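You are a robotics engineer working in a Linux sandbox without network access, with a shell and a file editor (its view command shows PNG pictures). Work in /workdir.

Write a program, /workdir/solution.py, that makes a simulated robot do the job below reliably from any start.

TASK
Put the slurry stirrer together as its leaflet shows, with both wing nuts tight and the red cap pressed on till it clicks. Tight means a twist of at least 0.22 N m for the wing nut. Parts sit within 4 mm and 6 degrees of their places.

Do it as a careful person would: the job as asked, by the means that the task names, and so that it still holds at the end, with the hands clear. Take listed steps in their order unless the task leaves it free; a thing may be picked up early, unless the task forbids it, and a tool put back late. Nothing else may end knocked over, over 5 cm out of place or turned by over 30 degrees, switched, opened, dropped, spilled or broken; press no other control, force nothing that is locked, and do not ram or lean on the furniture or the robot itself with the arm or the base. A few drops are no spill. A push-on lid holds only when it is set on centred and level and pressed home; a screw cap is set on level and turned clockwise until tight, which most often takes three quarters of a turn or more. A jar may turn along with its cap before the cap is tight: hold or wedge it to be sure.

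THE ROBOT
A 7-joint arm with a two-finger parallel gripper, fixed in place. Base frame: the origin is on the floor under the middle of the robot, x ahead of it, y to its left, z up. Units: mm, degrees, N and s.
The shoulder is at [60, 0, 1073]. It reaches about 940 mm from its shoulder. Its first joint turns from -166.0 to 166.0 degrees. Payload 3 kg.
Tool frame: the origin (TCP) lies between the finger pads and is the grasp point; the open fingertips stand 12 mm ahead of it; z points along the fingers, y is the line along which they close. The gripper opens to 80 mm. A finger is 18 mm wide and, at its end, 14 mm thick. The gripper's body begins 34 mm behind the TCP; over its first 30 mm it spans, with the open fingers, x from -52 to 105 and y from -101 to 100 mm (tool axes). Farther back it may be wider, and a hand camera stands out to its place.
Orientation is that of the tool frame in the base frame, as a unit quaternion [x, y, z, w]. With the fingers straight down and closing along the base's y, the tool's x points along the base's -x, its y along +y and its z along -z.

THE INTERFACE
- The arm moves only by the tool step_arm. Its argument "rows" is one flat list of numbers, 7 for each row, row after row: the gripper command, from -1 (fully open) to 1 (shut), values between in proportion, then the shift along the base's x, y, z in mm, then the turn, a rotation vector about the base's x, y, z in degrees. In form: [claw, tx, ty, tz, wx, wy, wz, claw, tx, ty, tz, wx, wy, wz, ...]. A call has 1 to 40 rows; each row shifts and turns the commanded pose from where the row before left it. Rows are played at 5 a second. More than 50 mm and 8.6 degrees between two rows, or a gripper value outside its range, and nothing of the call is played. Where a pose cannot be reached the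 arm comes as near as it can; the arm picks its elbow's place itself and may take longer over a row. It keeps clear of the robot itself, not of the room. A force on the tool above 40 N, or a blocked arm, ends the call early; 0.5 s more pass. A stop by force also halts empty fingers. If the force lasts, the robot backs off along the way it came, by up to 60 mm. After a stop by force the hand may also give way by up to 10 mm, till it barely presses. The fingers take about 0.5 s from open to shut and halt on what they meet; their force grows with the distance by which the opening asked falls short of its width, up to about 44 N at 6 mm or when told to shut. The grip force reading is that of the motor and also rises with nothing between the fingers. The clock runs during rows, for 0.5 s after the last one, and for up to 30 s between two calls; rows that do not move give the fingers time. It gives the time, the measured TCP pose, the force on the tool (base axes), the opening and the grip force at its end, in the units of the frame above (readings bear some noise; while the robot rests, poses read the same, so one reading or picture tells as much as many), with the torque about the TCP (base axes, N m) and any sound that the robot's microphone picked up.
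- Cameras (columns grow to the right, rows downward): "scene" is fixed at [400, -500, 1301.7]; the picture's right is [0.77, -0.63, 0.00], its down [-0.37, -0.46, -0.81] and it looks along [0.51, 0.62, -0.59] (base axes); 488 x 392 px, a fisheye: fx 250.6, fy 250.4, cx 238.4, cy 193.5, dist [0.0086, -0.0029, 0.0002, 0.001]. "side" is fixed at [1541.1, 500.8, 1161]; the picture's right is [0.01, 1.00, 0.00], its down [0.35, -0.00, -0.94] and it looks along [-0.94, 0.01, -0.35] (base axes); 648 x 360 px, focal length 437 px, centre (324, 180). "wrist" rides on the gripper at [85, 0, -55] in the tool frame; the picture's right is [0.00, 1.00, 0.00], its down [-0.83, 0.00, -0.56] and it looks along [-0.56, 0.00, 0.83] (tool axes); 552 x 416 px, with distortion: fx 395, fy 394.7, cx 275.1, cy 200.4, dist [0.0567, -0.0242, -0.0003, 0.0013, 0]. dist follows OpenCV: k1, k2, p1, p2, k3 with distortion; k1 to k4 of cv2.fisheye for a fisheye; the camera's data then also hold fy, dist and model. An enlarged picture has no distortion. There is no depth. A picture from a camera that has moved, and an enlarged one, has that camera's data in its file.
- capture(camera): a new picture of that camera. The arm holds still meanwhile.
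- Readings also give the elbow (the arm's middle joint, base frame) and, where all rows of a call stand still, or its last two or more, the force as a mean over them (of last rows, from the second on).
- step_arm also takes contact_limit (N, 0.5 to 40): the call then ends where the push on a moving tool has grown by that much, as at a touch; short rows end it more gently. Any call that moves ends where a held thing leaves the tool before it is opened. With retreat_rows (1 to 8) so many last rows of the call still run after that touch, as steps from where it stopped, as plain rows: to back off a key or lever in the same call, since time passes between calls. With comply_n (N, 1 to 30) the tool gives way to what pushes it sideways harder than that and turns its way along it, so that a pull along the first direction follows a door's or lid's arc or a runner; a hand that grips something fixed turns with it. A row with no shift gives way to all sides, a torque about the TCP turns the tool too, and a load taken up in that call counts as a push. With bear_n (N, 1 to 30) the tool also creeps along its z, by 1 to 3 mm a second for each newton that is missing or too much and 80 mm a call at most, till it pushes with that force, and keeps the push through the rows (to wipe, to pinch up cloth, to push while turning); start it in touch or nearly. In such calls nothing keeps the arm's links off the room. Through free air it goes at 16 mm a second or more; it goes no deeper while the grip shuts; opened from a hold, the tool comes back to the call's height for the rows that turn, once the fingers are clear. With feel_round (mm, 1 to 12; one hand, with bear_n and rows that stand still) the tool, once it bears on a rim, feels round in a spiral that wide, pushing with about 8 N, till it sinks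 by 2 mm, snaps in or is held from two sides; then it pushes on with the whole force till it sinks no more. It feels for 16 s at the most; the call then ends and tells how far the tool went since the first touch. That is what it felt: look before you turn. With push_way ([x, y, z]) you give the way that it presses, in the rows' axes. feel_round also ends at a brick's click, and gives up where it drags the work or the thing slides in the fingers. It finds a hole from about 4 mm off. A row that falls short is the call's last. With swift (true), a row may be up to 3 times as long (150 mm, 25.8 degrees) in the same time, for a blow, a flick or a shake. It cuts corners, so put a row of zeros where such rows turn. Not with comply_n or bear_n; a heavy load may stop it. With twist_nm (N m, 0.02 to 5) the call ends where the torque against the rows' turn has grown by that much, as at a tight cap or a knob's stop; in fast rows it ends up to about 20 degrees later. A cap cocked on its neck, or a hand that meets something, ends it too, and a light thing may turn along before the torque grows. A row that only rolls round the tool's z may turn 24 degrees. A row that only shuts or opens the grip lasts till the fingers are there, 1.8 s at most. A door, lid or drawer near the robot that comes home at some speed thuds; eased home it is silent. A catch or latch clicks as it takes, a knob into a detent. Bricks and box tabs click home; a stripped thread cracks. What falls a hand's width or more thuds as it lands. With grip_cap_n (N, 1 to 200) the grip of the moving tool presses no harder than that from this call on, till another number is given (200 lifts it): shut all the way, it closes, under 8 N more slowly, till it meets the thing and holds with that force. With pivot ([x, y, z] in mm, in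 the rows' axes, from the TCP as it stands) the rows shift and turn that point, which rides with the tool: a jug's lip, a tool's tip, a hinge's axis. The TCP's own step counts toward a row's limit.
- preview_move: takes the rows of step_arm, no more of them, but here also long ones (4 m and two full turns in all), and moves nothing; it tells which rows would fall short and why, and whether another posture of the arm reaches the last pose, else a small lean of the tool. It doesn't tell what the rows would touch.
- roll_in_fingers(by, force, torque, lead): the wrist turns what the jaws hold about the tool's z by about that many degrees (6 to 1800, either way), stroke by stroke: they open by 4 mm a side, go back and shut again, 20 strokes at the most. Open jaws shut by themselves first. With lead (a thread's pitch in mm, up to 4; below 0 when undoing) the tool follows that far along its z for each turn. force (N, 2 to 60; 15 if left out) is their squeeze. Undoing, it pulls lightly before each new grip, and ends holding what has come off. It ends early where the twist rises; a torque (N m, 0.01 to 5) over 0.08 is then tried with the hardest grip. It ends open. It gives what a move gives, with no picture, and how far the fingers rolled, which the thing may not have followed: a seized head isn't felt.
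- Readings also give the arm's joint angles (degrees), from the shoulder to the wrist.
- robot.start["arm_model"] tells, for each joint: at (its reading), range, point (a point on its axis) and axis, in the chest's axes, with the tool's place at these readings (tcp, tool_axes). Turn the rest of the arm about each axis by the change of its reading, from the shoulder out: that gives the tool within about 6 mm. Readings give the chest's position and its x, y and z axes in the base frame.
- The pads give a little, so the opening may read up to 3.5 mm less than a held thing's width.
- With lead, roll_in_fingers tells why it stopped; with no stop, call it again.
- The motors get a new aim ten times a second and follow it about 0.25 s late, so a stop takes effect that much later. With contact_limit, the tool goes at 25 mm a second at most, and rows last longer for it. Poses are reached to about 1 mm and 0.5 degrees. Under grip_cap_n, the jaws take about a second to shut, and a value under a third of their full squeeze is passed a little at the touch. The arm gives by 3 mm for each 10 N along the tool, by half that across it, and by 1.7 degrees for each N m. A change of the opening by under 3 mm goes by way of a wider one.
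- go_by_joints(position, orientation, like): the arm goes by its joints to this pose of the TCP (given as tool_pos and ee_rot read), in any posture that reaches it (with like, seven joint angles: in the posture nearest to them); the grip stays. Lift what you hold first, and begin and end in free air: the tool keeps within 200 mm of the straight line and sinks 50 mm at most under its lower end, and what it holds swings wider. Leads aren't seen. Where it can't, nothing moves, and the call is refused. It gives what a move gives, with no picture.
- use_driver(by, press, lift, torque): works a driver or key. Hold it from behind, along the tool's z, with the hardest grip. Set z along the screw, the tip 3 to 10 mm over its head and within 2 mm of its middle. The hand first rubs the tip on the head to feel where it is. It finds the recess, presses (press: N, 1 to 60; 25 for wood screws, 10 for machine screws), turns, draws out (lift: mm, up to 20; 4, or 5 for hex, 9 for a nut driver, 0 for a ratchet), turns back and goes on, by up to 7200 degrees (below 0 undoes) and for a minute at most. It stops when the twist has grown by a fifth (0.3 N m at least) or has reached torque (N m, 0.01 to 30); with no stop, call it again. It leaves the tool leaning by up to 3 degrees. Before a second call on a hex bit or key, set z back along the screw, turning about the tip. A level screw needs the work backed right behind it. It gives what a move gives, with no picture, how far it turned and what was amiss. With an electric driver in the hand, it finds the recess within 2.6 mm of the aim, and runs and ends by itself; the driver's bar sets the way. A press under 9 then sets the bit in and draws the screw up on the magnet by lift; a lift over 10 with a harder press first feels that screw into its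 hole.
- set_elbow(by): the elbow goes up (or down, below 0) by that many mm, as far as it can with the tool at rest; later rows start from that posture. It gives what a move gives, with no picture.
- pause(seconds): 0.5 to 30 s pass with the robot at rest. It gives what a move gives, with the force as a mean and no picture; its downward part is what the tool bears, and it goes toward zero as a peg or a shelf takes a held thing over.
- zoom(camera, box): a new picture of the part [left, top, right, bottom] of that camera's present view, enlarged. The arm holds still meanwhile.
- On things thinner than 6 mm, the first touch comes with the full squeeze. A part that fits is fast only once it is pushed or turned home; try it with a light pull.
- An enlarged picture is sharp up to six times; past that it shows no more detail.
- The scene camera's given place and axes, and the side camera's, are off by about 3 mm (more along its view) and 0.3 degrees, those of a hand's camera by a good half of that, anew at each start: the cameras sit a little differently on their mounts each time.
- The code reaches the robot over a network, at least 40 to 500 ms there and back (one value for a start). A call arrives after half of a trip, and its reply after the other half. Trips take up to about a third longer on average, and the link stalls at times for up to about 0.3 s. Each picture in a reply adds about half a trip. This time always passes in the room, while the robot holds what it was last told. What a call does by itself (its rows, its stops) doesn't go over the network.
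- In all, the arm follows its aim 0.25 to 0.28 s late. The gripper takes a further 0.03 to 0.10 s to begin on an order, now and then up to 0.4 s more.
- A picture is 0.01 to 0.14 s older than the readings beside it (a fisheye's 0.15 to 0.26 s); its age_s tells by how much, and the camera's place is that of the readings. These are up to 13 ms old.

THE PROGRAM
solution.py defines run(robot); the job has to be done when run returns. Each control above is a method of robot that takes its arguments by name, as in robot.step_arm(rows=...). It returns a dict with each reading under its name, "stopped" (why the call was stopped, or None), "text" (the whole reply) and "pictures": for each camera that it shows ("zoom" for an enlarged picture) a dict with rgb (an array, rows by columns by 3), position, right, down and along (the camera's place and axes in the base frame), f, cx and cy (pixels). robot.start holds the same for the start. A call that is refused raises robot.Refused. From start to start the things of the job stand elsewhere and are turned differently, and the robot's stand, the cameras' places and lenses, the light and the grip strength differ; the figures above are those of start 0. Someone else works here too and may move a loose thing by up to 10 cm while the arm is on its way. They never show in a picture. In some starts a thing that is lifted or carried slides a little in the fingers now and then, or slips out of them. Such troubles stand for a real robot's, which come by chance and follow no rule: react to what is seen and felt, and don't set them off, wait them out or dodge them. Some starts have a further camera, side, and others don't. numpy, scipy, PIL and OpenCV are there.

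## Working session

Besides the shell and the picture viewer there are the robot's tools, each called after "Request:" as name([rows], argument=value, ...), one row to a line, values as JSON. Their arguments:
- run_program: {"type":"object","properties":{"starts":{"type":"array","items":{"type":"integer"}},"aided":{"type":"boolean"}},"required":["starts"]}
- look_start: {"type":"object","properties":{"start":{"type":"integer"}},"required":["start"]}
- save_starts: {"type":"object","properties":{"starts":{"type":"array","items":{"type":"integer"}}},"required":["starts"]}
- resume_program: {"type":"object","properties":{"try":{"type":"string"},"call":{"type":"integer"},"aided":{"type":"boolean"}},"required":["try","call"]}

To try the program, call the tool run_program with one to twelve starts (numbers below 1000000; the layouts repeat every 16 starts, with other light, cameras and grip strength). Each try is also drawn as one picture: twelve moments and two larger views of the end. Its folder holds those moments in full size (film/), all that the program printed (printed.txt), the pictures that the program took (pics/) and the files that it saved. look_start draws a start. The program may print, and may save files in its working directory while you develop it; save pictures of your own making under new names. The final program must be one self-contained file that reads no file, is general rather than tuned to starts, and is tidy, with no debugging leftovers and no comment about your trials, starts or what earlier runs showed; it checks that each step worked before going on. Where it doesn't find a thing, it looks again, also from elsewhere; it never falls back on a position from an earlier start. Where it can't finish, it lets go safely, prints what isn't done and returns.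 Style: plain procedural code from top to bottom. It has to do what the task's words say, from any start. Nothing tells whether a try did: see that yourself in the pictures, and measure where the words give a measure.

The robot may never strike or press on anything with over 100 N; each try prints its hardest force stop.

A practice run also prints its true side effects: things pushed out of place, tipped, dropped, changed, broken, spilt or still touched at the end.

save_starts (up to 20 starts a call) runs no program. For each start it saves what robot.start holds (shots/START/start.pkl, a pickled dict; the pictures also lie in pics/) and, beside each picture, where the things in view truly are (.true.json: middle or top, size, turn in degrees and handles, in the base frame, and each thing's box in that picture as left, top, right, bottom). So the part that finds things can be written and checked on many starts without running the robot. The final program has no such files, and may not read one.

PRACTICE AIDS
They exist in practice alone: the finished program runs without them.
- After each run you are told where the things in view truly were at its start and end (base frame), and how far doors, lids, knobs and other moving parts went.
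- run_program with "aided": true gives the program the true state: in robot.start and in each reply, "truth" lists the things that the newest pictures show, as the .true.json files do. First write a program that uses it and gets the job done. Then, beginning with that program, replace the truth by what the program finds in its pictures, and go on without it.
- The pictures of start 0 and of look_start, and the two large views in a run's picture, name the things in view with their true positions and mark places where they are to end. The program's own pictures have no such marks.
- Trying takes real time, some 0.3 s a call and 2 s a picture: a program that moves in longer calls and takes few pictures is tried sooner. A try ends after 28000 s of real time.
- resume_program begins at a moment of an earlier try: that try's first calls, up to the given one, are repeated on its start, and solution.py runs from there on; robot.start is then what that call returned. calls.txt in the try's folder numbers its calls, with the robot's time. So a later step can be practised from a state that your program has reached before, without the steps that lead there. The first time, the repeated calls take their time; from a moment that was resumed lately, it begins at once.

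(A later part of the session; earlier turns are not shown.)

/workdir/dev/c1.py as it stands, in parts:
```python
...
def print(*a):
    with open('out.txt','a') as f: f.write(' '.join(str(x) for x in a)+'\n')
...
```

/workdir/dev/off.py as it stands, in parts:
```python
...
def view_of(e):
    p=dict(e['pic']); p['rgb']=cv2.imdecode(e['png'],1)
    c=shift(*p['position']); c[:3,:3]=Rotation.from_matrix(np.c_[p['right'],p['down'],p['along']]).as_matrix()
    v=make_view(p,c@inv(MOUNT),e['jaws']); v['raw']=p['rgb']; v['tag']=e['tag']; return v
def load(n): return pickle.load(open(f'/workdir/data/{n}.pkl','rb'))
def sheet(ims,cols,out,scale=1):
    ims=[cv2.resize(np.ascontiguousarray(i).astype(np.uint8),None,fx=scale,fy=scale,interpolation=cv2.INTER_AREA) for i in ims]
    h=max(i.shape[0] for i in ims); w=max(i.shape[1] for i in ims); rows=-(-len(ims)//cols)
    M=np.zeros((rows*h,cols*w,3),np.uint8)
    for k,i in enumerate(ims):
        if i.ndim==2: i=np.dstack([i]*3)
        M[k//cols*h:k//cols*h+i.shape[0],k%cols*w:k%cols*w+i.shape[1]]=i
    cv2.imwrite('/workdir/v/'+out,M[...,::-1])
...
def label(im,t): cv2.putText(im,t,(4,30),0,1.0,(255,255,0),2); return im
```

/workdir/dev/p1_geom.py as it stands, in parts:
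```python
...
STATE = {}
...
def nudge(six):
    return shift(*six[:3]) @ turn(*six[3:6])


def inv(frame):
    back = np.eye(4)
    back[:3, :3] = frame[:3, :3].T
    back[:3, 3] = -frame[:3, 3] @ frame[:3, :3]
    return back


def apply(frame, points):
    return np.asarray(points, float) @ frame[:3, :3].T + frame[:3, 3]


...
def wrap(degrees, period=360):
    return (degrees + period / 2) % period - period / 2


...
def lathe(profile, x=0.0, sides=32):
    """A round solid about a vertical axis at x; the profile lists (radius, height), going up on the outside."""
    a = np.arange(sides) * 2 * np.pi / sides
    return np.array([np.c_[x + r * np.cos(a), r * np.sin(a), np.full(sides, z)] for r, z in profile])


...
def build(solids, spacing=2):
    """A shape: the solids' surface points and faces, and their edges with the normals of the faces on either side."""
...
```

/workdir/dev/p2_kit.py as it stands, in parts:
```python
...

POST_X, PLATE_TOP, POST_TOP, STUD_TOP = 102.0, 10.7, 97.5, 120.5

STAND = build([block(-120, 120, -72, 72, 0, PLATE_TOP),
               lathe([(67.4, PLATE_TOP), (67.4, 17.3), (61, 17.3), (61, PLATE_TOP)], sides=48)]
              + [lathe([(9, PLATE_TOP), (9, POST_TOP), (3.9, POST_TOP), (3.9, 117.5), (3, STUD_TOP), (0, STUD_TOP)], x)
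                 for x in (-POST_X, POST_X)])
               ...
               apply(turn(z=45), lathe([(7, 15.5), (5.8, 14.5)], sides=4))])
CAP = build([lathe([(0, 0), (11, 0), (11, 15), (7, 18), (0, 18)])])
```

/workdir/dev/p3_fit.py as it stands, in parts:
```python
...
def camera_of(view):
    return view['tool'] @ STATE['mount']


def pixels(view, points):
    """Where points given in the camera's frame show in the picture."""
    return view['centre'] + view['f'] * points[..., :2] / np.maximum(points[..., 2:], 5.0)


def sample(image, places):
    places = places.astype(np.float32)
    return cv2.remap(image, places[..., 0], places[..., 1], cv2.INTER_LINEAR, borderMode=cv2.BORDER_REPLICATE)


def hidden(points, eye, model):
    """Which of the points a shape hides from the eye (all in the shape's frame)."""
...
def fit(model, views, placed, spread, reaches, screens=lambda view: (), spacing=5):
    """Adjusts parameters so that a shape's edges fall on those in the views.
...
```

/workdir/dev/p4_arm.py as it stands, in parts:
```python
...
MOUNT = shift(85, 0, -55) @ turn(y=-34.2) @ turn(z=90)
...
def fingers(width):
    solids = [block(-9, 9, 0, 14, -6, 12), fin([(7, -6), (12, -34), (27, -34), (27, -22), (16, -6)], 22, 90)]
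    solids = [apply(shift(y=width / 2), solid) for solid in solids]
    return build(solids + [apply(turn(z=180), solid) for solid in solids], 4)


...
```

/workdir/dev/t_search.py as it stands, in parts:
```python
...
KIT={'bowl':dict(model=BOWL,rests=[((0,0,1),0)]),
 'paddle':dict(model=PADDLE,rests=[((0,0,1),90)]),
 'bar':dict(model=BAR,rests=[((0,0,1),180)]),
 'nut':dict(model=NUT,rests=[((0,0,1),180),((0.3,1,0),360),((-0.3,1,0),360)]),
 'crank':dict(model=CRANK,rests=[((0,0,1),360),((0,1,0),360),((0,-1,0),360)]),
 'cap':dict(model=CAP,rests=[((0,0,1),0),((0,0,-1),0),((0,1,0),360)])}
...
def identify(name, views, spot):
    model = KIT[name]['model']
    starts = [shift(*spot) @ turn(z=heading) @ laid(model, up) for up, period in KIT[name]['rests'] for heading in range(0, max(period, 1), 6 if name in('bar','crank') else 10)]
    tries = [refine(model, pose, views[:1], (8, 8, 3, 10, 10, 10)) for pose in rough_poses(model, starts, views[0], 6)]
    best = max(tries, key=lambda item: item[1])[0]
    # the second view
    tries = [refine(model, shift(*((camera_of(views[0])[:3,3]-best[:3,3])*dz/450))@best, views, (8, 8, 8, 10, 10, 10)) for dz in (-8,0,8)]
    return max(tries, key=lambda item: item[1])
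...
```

View /workdir/v/search.png

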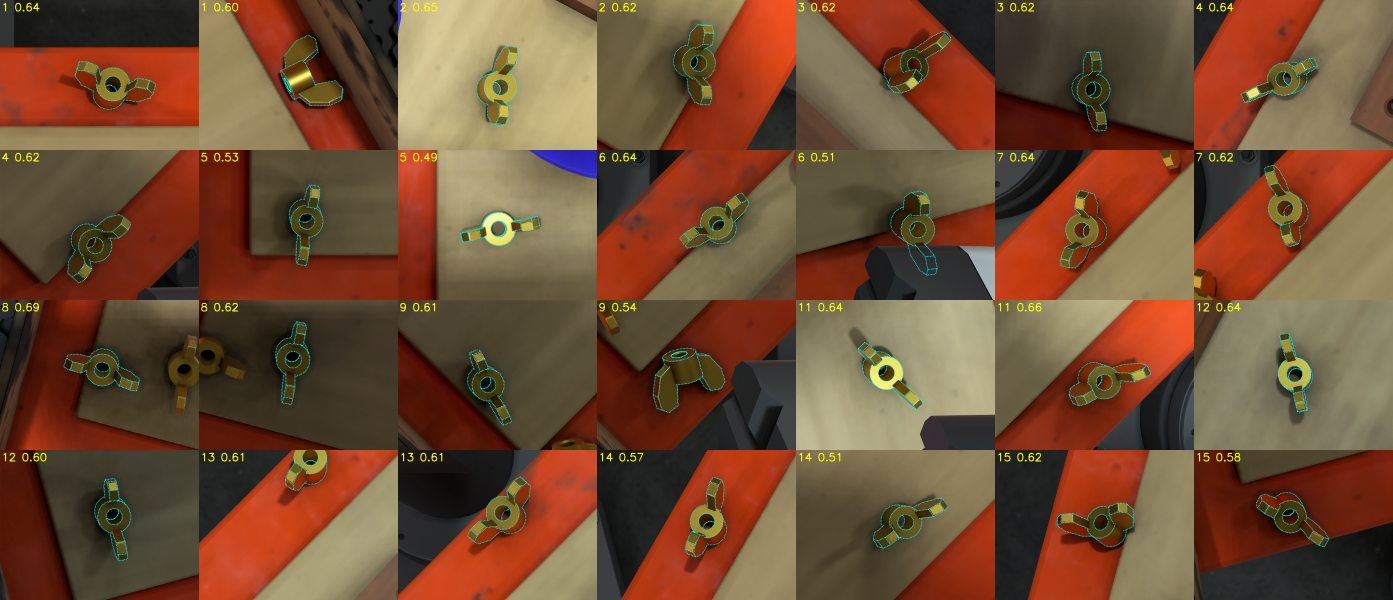

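```bash
cd /workdir && python3 dev/t_search.py bowl,paddle,bar,crank,cap 1 2 3 4 5 6 7 8 9 11 12 13 14 15 | awk '{print}' | sed 's/up \[.*\]//' | sort -k2,2 -s | cut -c1-75 | paste - - ; cat > dev/t_cal.py <<'E'
exec(open('/workdir/dev/off.py').read())
def scr(view): return [(fingers(round(view['jaws'])),inv(STATE['mount']))]
for n in (1,2,3,4,5,6,7,8,9,11,12,13,14,15):
    d=load(n); S=d['S']; V=[view_of(e) for e in d['log'] if e['tag'][0]=='cal']; out=[]
    for sel in (lambda t:True, lambda t:t[2]==0, lambda t:t[2]==0 and t[1] in(0,1,2,4), lambda t:t[1] in (0,1,2,4)):
        vs=[v for v in V if sel(v['tag'])]
        x,s=fit(STAND,vs,lambda x,v: inv(v['tool']@MOUNT@nudge(x[6:]))@S@nudge(x),[5,5,5,.01,.01,3,3,3,3,.3,.3,.3],(25,18,12,8,5,4,3,2,2),scr)
        out.append(x)
        if len(out)==1: s0=s
    print(n,'%.2f'%s0,out[0][[0,1,2,5]],out[0][6:],'| d',*[np.abs((o-out[0])[6:9]).max().round(1) for o in out[1:]],'dz',*[(o-out[0])[2].round(1) for o in out[1:]])
E
python3 dev/t_cal.py
```

```text
1 bar 2 0.79 err [ 2.5 -0.5 -1.6] low -2.2 tilt 0/0  0.3s	2 bar 2 0.73 err [ 2.9 -0.3 -1. ] low -1.1 tilt 0/0  0.3s
3 bar 2 0.69 err [-0.1  1.4 -1.1] low -1.7 tilt 1/0  0.3s	4 bar 2 0.74 err [ 1.4 -1.3  0.2] low -0.2 tilt 0/0  0.3s
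5 bar 2 0.64 err [ 0.2  1.4 -1.9] low -3.1 tilt 1/0  0.3s	6 bar 2 0.74 err [ 3.7  3.2 -2.5] low -2.9 tilt 1/0  0.3s
7 bar 2 0.75 err [-0.2  0.7  2.6] low 2.0 tilt 0/0  0.3s	8 bar 2 0.78 err [ 0.2  2.4 -2. ] low -3.1 tilt 1/0  0.3s
9 bar 2 0.81 err [-0.9 -1.   0.3] low -0.3 tilt 1/0  0.3s	11 bar 2 0.75 err [ 0.5  2.1 -2.3] low -3.0 tilt 0/0  0.3s
12 bar 2 0.47 err [-0.7 -0.7 -0.8] low -9.5 tilt 15/21  0.3s	13 bar 2 0.67 err [-1.1 -0.3  1.8] low 0.7 tilt 3/0  0.3s
14 bar 2 0.74 err [-0.4 -1.1  1. ] low 0.7 tilt 0/0  0.3s	15 bar 2 0.74 err [-0.3  3.1 -0.8] low -2.0 tilt 1/0  0.3s
1 bowl 2 0.55 err [ 2.8 -2.2 -2. ] low -2.7 tilt 0/0  0.3s	2 bowl 2 0.62 err [ 2.2  1.5 -2. ] low -2.5 tilt 0/0  0.2s
3 bowl 2 0.56 err [-1.4  0.7 -2.8] low -3.4 tilt 0/0  0.3s	4 bowl 2 0.64 err [-2.3 -1.1 -1.3] low -1.6 tilt 0/0  0.3s
5 bowl 2 0.49 err [ 0.9  2.1 -4.2] low -4.8 tilt 0/0  0.2s	6 bowl 2 0.63 err [-0.2 -1.3 -2.9] low -3.4 tilt 0/0  0.3s
7 bowl 2 0.58 err [-0.4  1.6  2.9] low 2.2 tilt 0/0  0.3s	8 bowl 2 0.52 err [ 1.5 -0.1 -3.5] low -3.8 tilt 0/0  0.3s
9 bowl 2 0.63 err [ 0.2  1.1 -1.8] low -2.3 tilt 0/0  0.2s	11 bowl 2 0.59 err [-0.7  1.6 -3.2] low -3.7 tilt 0/0  0.2s
12 bowl 2 0.60 err [ 1.4 -0.4  1.7] low 1.2 tilt 0/0  0.2s	13 bowl 2 0.53 err [-2.9  0.  -4.6] low -5.4 tilt 1/0  0.2s
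14 bowl 2 0.59 err [-1.3  1.3 -0.7] low -1.3 tilt 0/0  0.2s	15 bowl 2 0.54 err [ 3.1  1.5 -4.1] low -4.6 tilt 0/0  0.2s
1 cap 2 0.75 err [ 2.4 -1.5 -4.1] low -4.2 tilt 179/0  0.3s	2 cap 2 0.62 err [ 0.9  1.9 -4.4] low -4.6 tilt 178/0  0.3s
3 cap 2 0.60 err [-0.4  2.1 -3.5] low -12.6 tilt 178/0  0.2s	4 cap 2 0.67 err [ 1.6 -0.1 -2. ] low -2.1 tilt 179/0  0.2s
5 cap 2 0.65 err [ 0.3  1.9 -4.8] low -4.9 tilt 179/0  0.3s	6 cap 2 0.78 err [ 2.7  2.9 -5.4] low -5.4 tilt 180/0  0.3s
7 cap 2 0.46 err [-0.4 -0.   1.3] low -8.1 tilt 2/0  0.2s	8 cap 2 0.76 err [ 0.6  0.3 -4.8] low -5.1 tilt 177/0  0.2s
9 cap 2 0.74 err [-0.6  0.5 -3.2] low -3.2 tilt 179/0  0.2s	11 cap 2 0.66 err [-0.8  1.8 -4.7] low -4.8 tilt 180/0  0.2s
12 cap 2 0.62 err [ 1.2 -0.6  0.4] low 0.2 tilt 178/0  0.2s	13 cap 2 0.74 err [-2.4 -0.3 -4.4] low -4.5 tilt 179/0  0.2s
14 cap 2 0.72 err [-0.5  1.8 -2.9] low -3.3 tilt 176/0  0.2s	15 cap 2 0.71 err [ 3.1  0.7 -5.5] low -5.6 tilt 180/0  0.2s
1 crank 2 0.53 err [ 2.5 -1.9 -2. ] low -2.3 tilt 1/0  0.5s	2 crank 2 0.57 err [ 2.6 -1.4 -1.5] low -10.7 tilt 13/14  0.4s
3 crank 2 0.53 err [-1.1  0.3 -1.9] low -2.2 tilt 1/0  0.4s	4 crank 2 0.50 err [-2.6  0.   2.6] low -6.8 tilt 11/12  0.4s
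5 crank 2 0.52 err [-0.3  1.3 -1.3] low -1.8 tilt 1/0  0.4s	6 crank 2 0.54 err [-1.1 -0.9 -1.6] low -1.8 tilt 1/0  0.4s
7 crank 2 0.57 err [-0.4  0.   3.1] low 2.6 tilt 1/0  0.4s	8 crank 2 0.54 err [ 1.   2.  -2.5] low -3.0 tilt 1/0  0.4s
9 crank 2 0.58 err [-0.9  1.6 -0.3] low -0.7 tilt 1/0  0.4s	11 crank 2 0.56 err [-1.3  1.4 -2.6] low -11.1 tilt 10/10  0.4s
12 crank 2 0.54 err [ 1.4 -0.5  3.3] low 3.1 tilt 1/0  0.4s	13 crank 2 0.51 err [-3.2 -1.4 -2.3] low -2.6 tilt 1/0  0.4s
14 crank 2 0.54 err [-1.3  2.6 -0.5] low -1.0 tilt 1/0  0.4s	15 crank 2 0.49 err [-0.5  1.8 -1.4] low -1.9 tilt 1/0  0.4s
1 paddle 2 0.56 err [ 2.3 -1.8 -0.5] low -1.3 tilt 0/0  0.3s	2 paddle 2 0.68 err [ 1.3  1.9 -0.2] low -0.9 tilt 0/0  0.3s
3 paddle 2 0.66 err [-1.3  0.9 -0.4] low -1.1 tilt 0/0  0.3s	4 paddle 2 0.66 err [-2.2 -1.9  1.3] low -7.5 tilt 9/9  0.3s
5 paddle 2 0.57 err [0.6 1.8 0.6] low -0.3 tilt 0/0  0.3s	6 paddle 2 0.67 err [-0.6 -1.3 -1.9] low -2.5 tilt 0/0  0.3s
7 paddle 2 0.68 err [-0.7 -0.3  4.5] low 3.8 tilt 0/0  0.3s	8 paddle 2 0.66 err [ 0.7  0.5 -1.5] low -2.0 tilt 0/0  0.3s
9 paddle 2 0.68 err [ 0.2  1.7 -1.4] low -2.0 tilt 0/0  0.3s	11 paddle 2 0.67 err [-0.8  2.  -1.8] low -2.4 tilt 0/0  0.3s
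12 paddle 2 0.68 err [ 1.3 -0.6  4.6] low 3.9 tilt 0/0  0.3s	13 paddle 2 0.46 err [-4.  -1.8 -1.9] low -11.1 tilt 12/12  0.3s
14 paddle 2 0.66 err [-1.1  2.   0.2] low -8.1 tilt 10/10  0.3s	15 paddle 2 0.66 err [ 2.7  1.2 -2. ] low -2.5 tilt 0/0  0.3s
1 0.56 [ 0.57 -0.03 -0.56 -0.  ] [ 0.9  -2.   -1.08  0.13 -0.16 -0.02] | d 0.8 0.6 0.1 dz 0.5 0.3 0.0
2 0.55 [ 0.67  0.41 -0.71  0.06] [ 1.6  -0.81 -0.11 -0.09  0.15 -0.16] | d 0.7 1.2 0.2 dz 0.5 1.1 -0.0
3 0.54 [-0.13  0.71 -0.55  0.06] [-1.26 -0.58 -1.03 -0.07 -0.03 -0.02] | d 0.6 0.7 0.2 dz 0.3 0.2 -0.2
4 0.53 [ 0.77 -0.97 -0.84  0.21] [-0.68 -1.59  0.72  0.08  0.17 -0.35] | d 0.8 1.4 0.2 dz 0.6 1.2 0.2
5 0.44 [-0.41  0.68 -0.6  -0.03] [-0.42  0.02 -1.11  0.03  0.13  0.07] | d 0.7 1.4 0.6 dz 0.0 1.0 0.6
6 0.56 [-0.77  1.05 -0.41  0.02] [-0.98 -1.33 -1.06  0.15 -0.11 -0.06] | d 0.6 0.7 0.3 dz 0.2 -0.3 -0.2
7 0.53 [-1.05 -0.85 -0.77  0.16] [-0.67 -0.49  3.86  0.15  0.04  0.01] | d 0.9 1.4 0.3 dz 0.5 1.1 0.1
8 0.53 [-1.17  0.07 -0.46 -0.18] [ 0.11  1.2  -1.39  0.1  -0.25  0.4 ] | d 0.8 0.5 0.2 dz -0.1 -0.3 0.1
9 0.56 [-0.32 -0.18 -0.49  0.04] [ 0.48  0.96  0.09  0.17  0.06 -0.07] | d 0.7 1.0 0.7 dz 0.5 0.7 -0.0
11 0.53 [-0.02  0.54 -0.76  0.04] [ 0.44 -1.19 -1.14 -0.02  0.09 -0.15] | d 0.4 1.0 0.5 dz 0.2 0.6 0.5
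12 0.54 [ 0.96  0.66 -0.65 -0.08] [-1.55  0.87  3.93  0.09  0.22  0.13] | d 0.6 1.3 0.7 dz 0.4 0.9 0.6
13 0.56 [-0.08 -1.14 -0.7   0.05] [-1.09  1.34 -3.38 -0.1   0.04  0.02] | d 0.4 0.7 0.2 dz 0.2 0.4 -0.1
14 0.55 [-0.33 -0.78 -0.16  0.07] [ 0.24 -1.29  0.11 -0.06  0.22 -0.15] | d 0.4 1.0 0.1 dz 0.3 0.8 -0.0
15 0.54 [-0.45  1.15 -0.75  0.05] [ 0.02  1.32 -2.28 -0.06 -0.07 -0.06] | d 0.6 1.3 0.3 dz 0.4 1.0 0.5
```

```bash
cd /workdir && python3 - <<'E'
s=open('dev/p2_kit.py').read()
s=s.replace("102.0, 10.7, 97.5, 120.5","102.0, 10.1, 97.0, 120.0").replace("17.3","16.7").replace("(3.9, 117.5)","(3.9, 117)")
s=s.replace("CAP = build([lathe([(0, 0), (11, 0), (11, 15), (7, 18), (0, 18)])])","CAP = build([lathe([(0, 9), (3.2, 9), (3.2, 0), (11, 0), (11, 15), (7, 18), (0, 18)])])")
open('dev/p2_kit.py','w').write(s)
E
cat > dev/t_col.py <<'E'
import sys; sys.argv=['x']; __name__='lib'
exec(open('/workdir/dev/t_search.py').read())
import matplotlib; matplotlib.use('Agg'); import matplotlib.pyplot as plt
KIT['cap']['rests']=KIT['cap']['rests'][:1]
C={}; POSES={}
for n in (1,2,3,4,5,6,7,8,9,11,12,13,14,15):
    d=load(n); S=d['S']; G={}; POSES[n]=[('stand',S)]
    W={e['tag'][1:]:view_of(e) for e in d['log'] if e['tag'][0]=='wide'}
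    for e in d['log']:
        if e['tag'][0]=='part': G.setdefault((e['tag'][3],tuple(e['tag'][4]['centre'])),[]).append(e)
    def col(name,model,P,v,sel=None):
        eye=inv(P)@camera_of(v); pts=model['points']; pts=pts if sel is None else pts[sel(pts)]; pts=pts[np.random.permutation(len(pts))[:400]]
        pts=pts[~hidden(pts,eye[:3,3],model)]; u=pixels(v,apply(inv(eye),pts)); u=u[(u[:,1]<290)&(u>0).all(1)&(u[:,0]<551)]
        if len(u): C.setdefault(name,[]).append(sample(v['rgb'],u[None,:60])[0])
    for (name,c),es in G.items():
        P,s=identify(name,[view_of(e) for e in es],np.r_[c[:2],756]); POSES[n].append((name,P))
        col(name,KIT[name]['model'],P,W[es[0]['tag'][1:3]])
    col('stand',STAND,S,W[0,0],lambda p:p[:,2]<20)
    for v in W.values():
        for nm,q in (('board',np.c_[np.random.uniform(-300,300,30),np.random.uniform(-112,-85,30),np.zeros(30)]),('table',np.c_[np.random.uniform(-300,400,30),np.random.uniform(-250,-222,30),-9*np.ones(30)])):
            u=pixels(v,apply(inv(camera_of(v))@S,q)); u=u[(u[:,1]<290)&(u>0).all(1)&(u[:,0]<551)]
            if len(u): C.setdefault(nm,[]).append(sample(v['rgb'],u[None])[0])
pickle.dump(POSES,open('/workdir/data/poses.pkl','wb'))
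fig,ax=plt.subplots(3,3,figsize=(14,9))
for a,(k,c) in zip(ax.ravel(),C.items()):
    c=np.concatenate(c); h=cv2.cvtColor(c[None]/255,cv2.COLOR_RGB2HSV)[0]; a.scatter(wrap(h[:,0]-60)+60,h[:,1],c=np.clip(c/255,0,1),s=6); a.set_title(k); a.set_ylim(0,1); a.grid(); a.set_xlim(*{'bowl':(-120,240),'stand':(60,240),'crank':(-120,240)}.get(k,(-70,90)))
plt.tight_layout(); plt.savefig('/workdir/v/col.png',dpi=90)
E
python3 dev/t_col.py
```

```text
Traceback (most recent call last):
  File "/workdir/dev/t_col.py", line 3, in <module>
    import matplotlib; matplotlib.use('Agg'); import matplotlib.pyplot as plt
    ^^^^^^^^^^^^^^^^^
ModuleNotFoundError: No module named 'matplotlib'
```

View /workdir/v/col.png

```text
The path /workdir/v/col.png does not exist. Please provide a valid path.
```

```bash
cd /workdir && python3 - <<'E'
s=open('dev/t_col.py').read()
s=s.replace("import matplotlib; matplotlib.use('Agg'); import matplotlib.pyplot as plt\n","")
s=s[:s.index("fig,ax")]+"""for k,c in C.items():
    c=np.concatenate(c); h=cv2.cvtColor(c[None]/255,cv2.COLOR_RGB2HSV)[0]; q=[3,15,50,85,97]
    print('%-7s'%k,'hue',np.percentile(wrap(h[:,0]-90)+90,q).round(0),'sat',np.percentile(h[:,1],q),'val',np.percentile(h[:,2],q))
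"""
open('dev/t_col.py','w').write(s)
E
python3 dev/t_col.py
```

```text
bar     hue [19. 22. 25. 30. 35.] sat [0.36 0.41 0.46 0.52 0.59] val [0.23 0.28 0.39 0.48 0.58]
nut     hue [16. 21. 38. 45. 55.] sat [0.44 0.55 0.76 0.93 0.97] val [0.14 0.21 0.37 0.53 0.72]
bowl    hue [235. 239. 242. 243. 245.] sat [0.51 0.65 0.81 0.84 0.86] val [0.41 0.5  0.61 0.73 0.82]
paddle  hue [-36. -29. -19.  -6.  11.] sat [0.27 0.47 0.62 0.77 0.84] val [0.23 0.33 0.46 0.6  0.73]
crank   hue [  8.  40. 174. 205. 215.] sat [0.02 0.05 0.11 0.22 0.39] val [0.17 0.24 0.45 0.75 0.89]
cap     hue [-0.  2.  8. 15. 21.] sat [0.5  0.56 0.66 0.78 0.89] val [0.34 0.4  0.51 0.64 0.74]
stand   hue [ 81. 142. 147. 152. 156.] sat [0.31 0.47 0.52 0.57 0.62] val [0.21 0.29 0.39 0.48 0.55]
board   hue [38. 41. 44. 50. 55.] sat [0.21 0.27 0.33 0.37 0.41] val [0.33 0.46 0.56 0.66 0.77]
table   hue [11. 12. 13. 14. 25.] sat [0.48 0.8  0.85 0.89 0.92] val [0.35 0.55 0.69 0.8  0.95]
```

```bash
cd /workdir && cat > dev/t_mask.py <<'E'
exec(open('/workdir/dev/off.py').read())
POSES=pickle.load(open('/workdir/data/poses.pkl','rb'))
R={'stand':(150,30,.3,1,.08,7),'bowl':(241,18,.45,1,.15,9),'paddle':(328,22,.4,1,.12,2),'cap':(0,8,.42,1,.15,5),'bar':(23,10,.3,.65,.12,12),'nut':(44,20,.56,1,.1,2),'crank':(0,180,0,.24,.3,5)}
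COL=dict(stand=(0,255,0),bowl=(0,0,255),paddle=(255,0,255),cap=(255,0,0),bar=(150,75,0),nut=(255,255,0),crank=(0,255,255))
ims=[]
for n in map(int,sys.argv[1:]):
    for e in load(n)['log']:
        if e['tag'][0]!='wide' or e['tag'][2]: continue
        v=view_of(e); h=cv2.cvtColor(v['rgb']/255,cv2.COLOR_RGB2HSV); im=(v['raw'].mean(2,keepdims=True)*0.5).repeat(3,2)
        for k,(hue,tol,s0,s1,v0,thick) in R.items():
            m=(abs(wrap(h[...,0]-hue))<=tol)&(h[...,1]>=s0)&(h[...,1]<=s1)&(h[...,2]>v0)
            t=max(1,round(thick*v['f']/450)); m=cv2.morphologyEx(np.uint8(m),cv2.MORPH_OPEN,cv2.getStructuringElement(cv2.MORPH_ELLIPSE,(t,t)))
            im[m>0]=COL[k]
        ims.append(label(im.astype(np.uint8),str(n)))
sheet(ims,6,'mask.png',0.45)
E
python3 dev/t_mask.py 1 2 3 4 5 6 7 8 9 11 12 13
```

```text
(no output)
```

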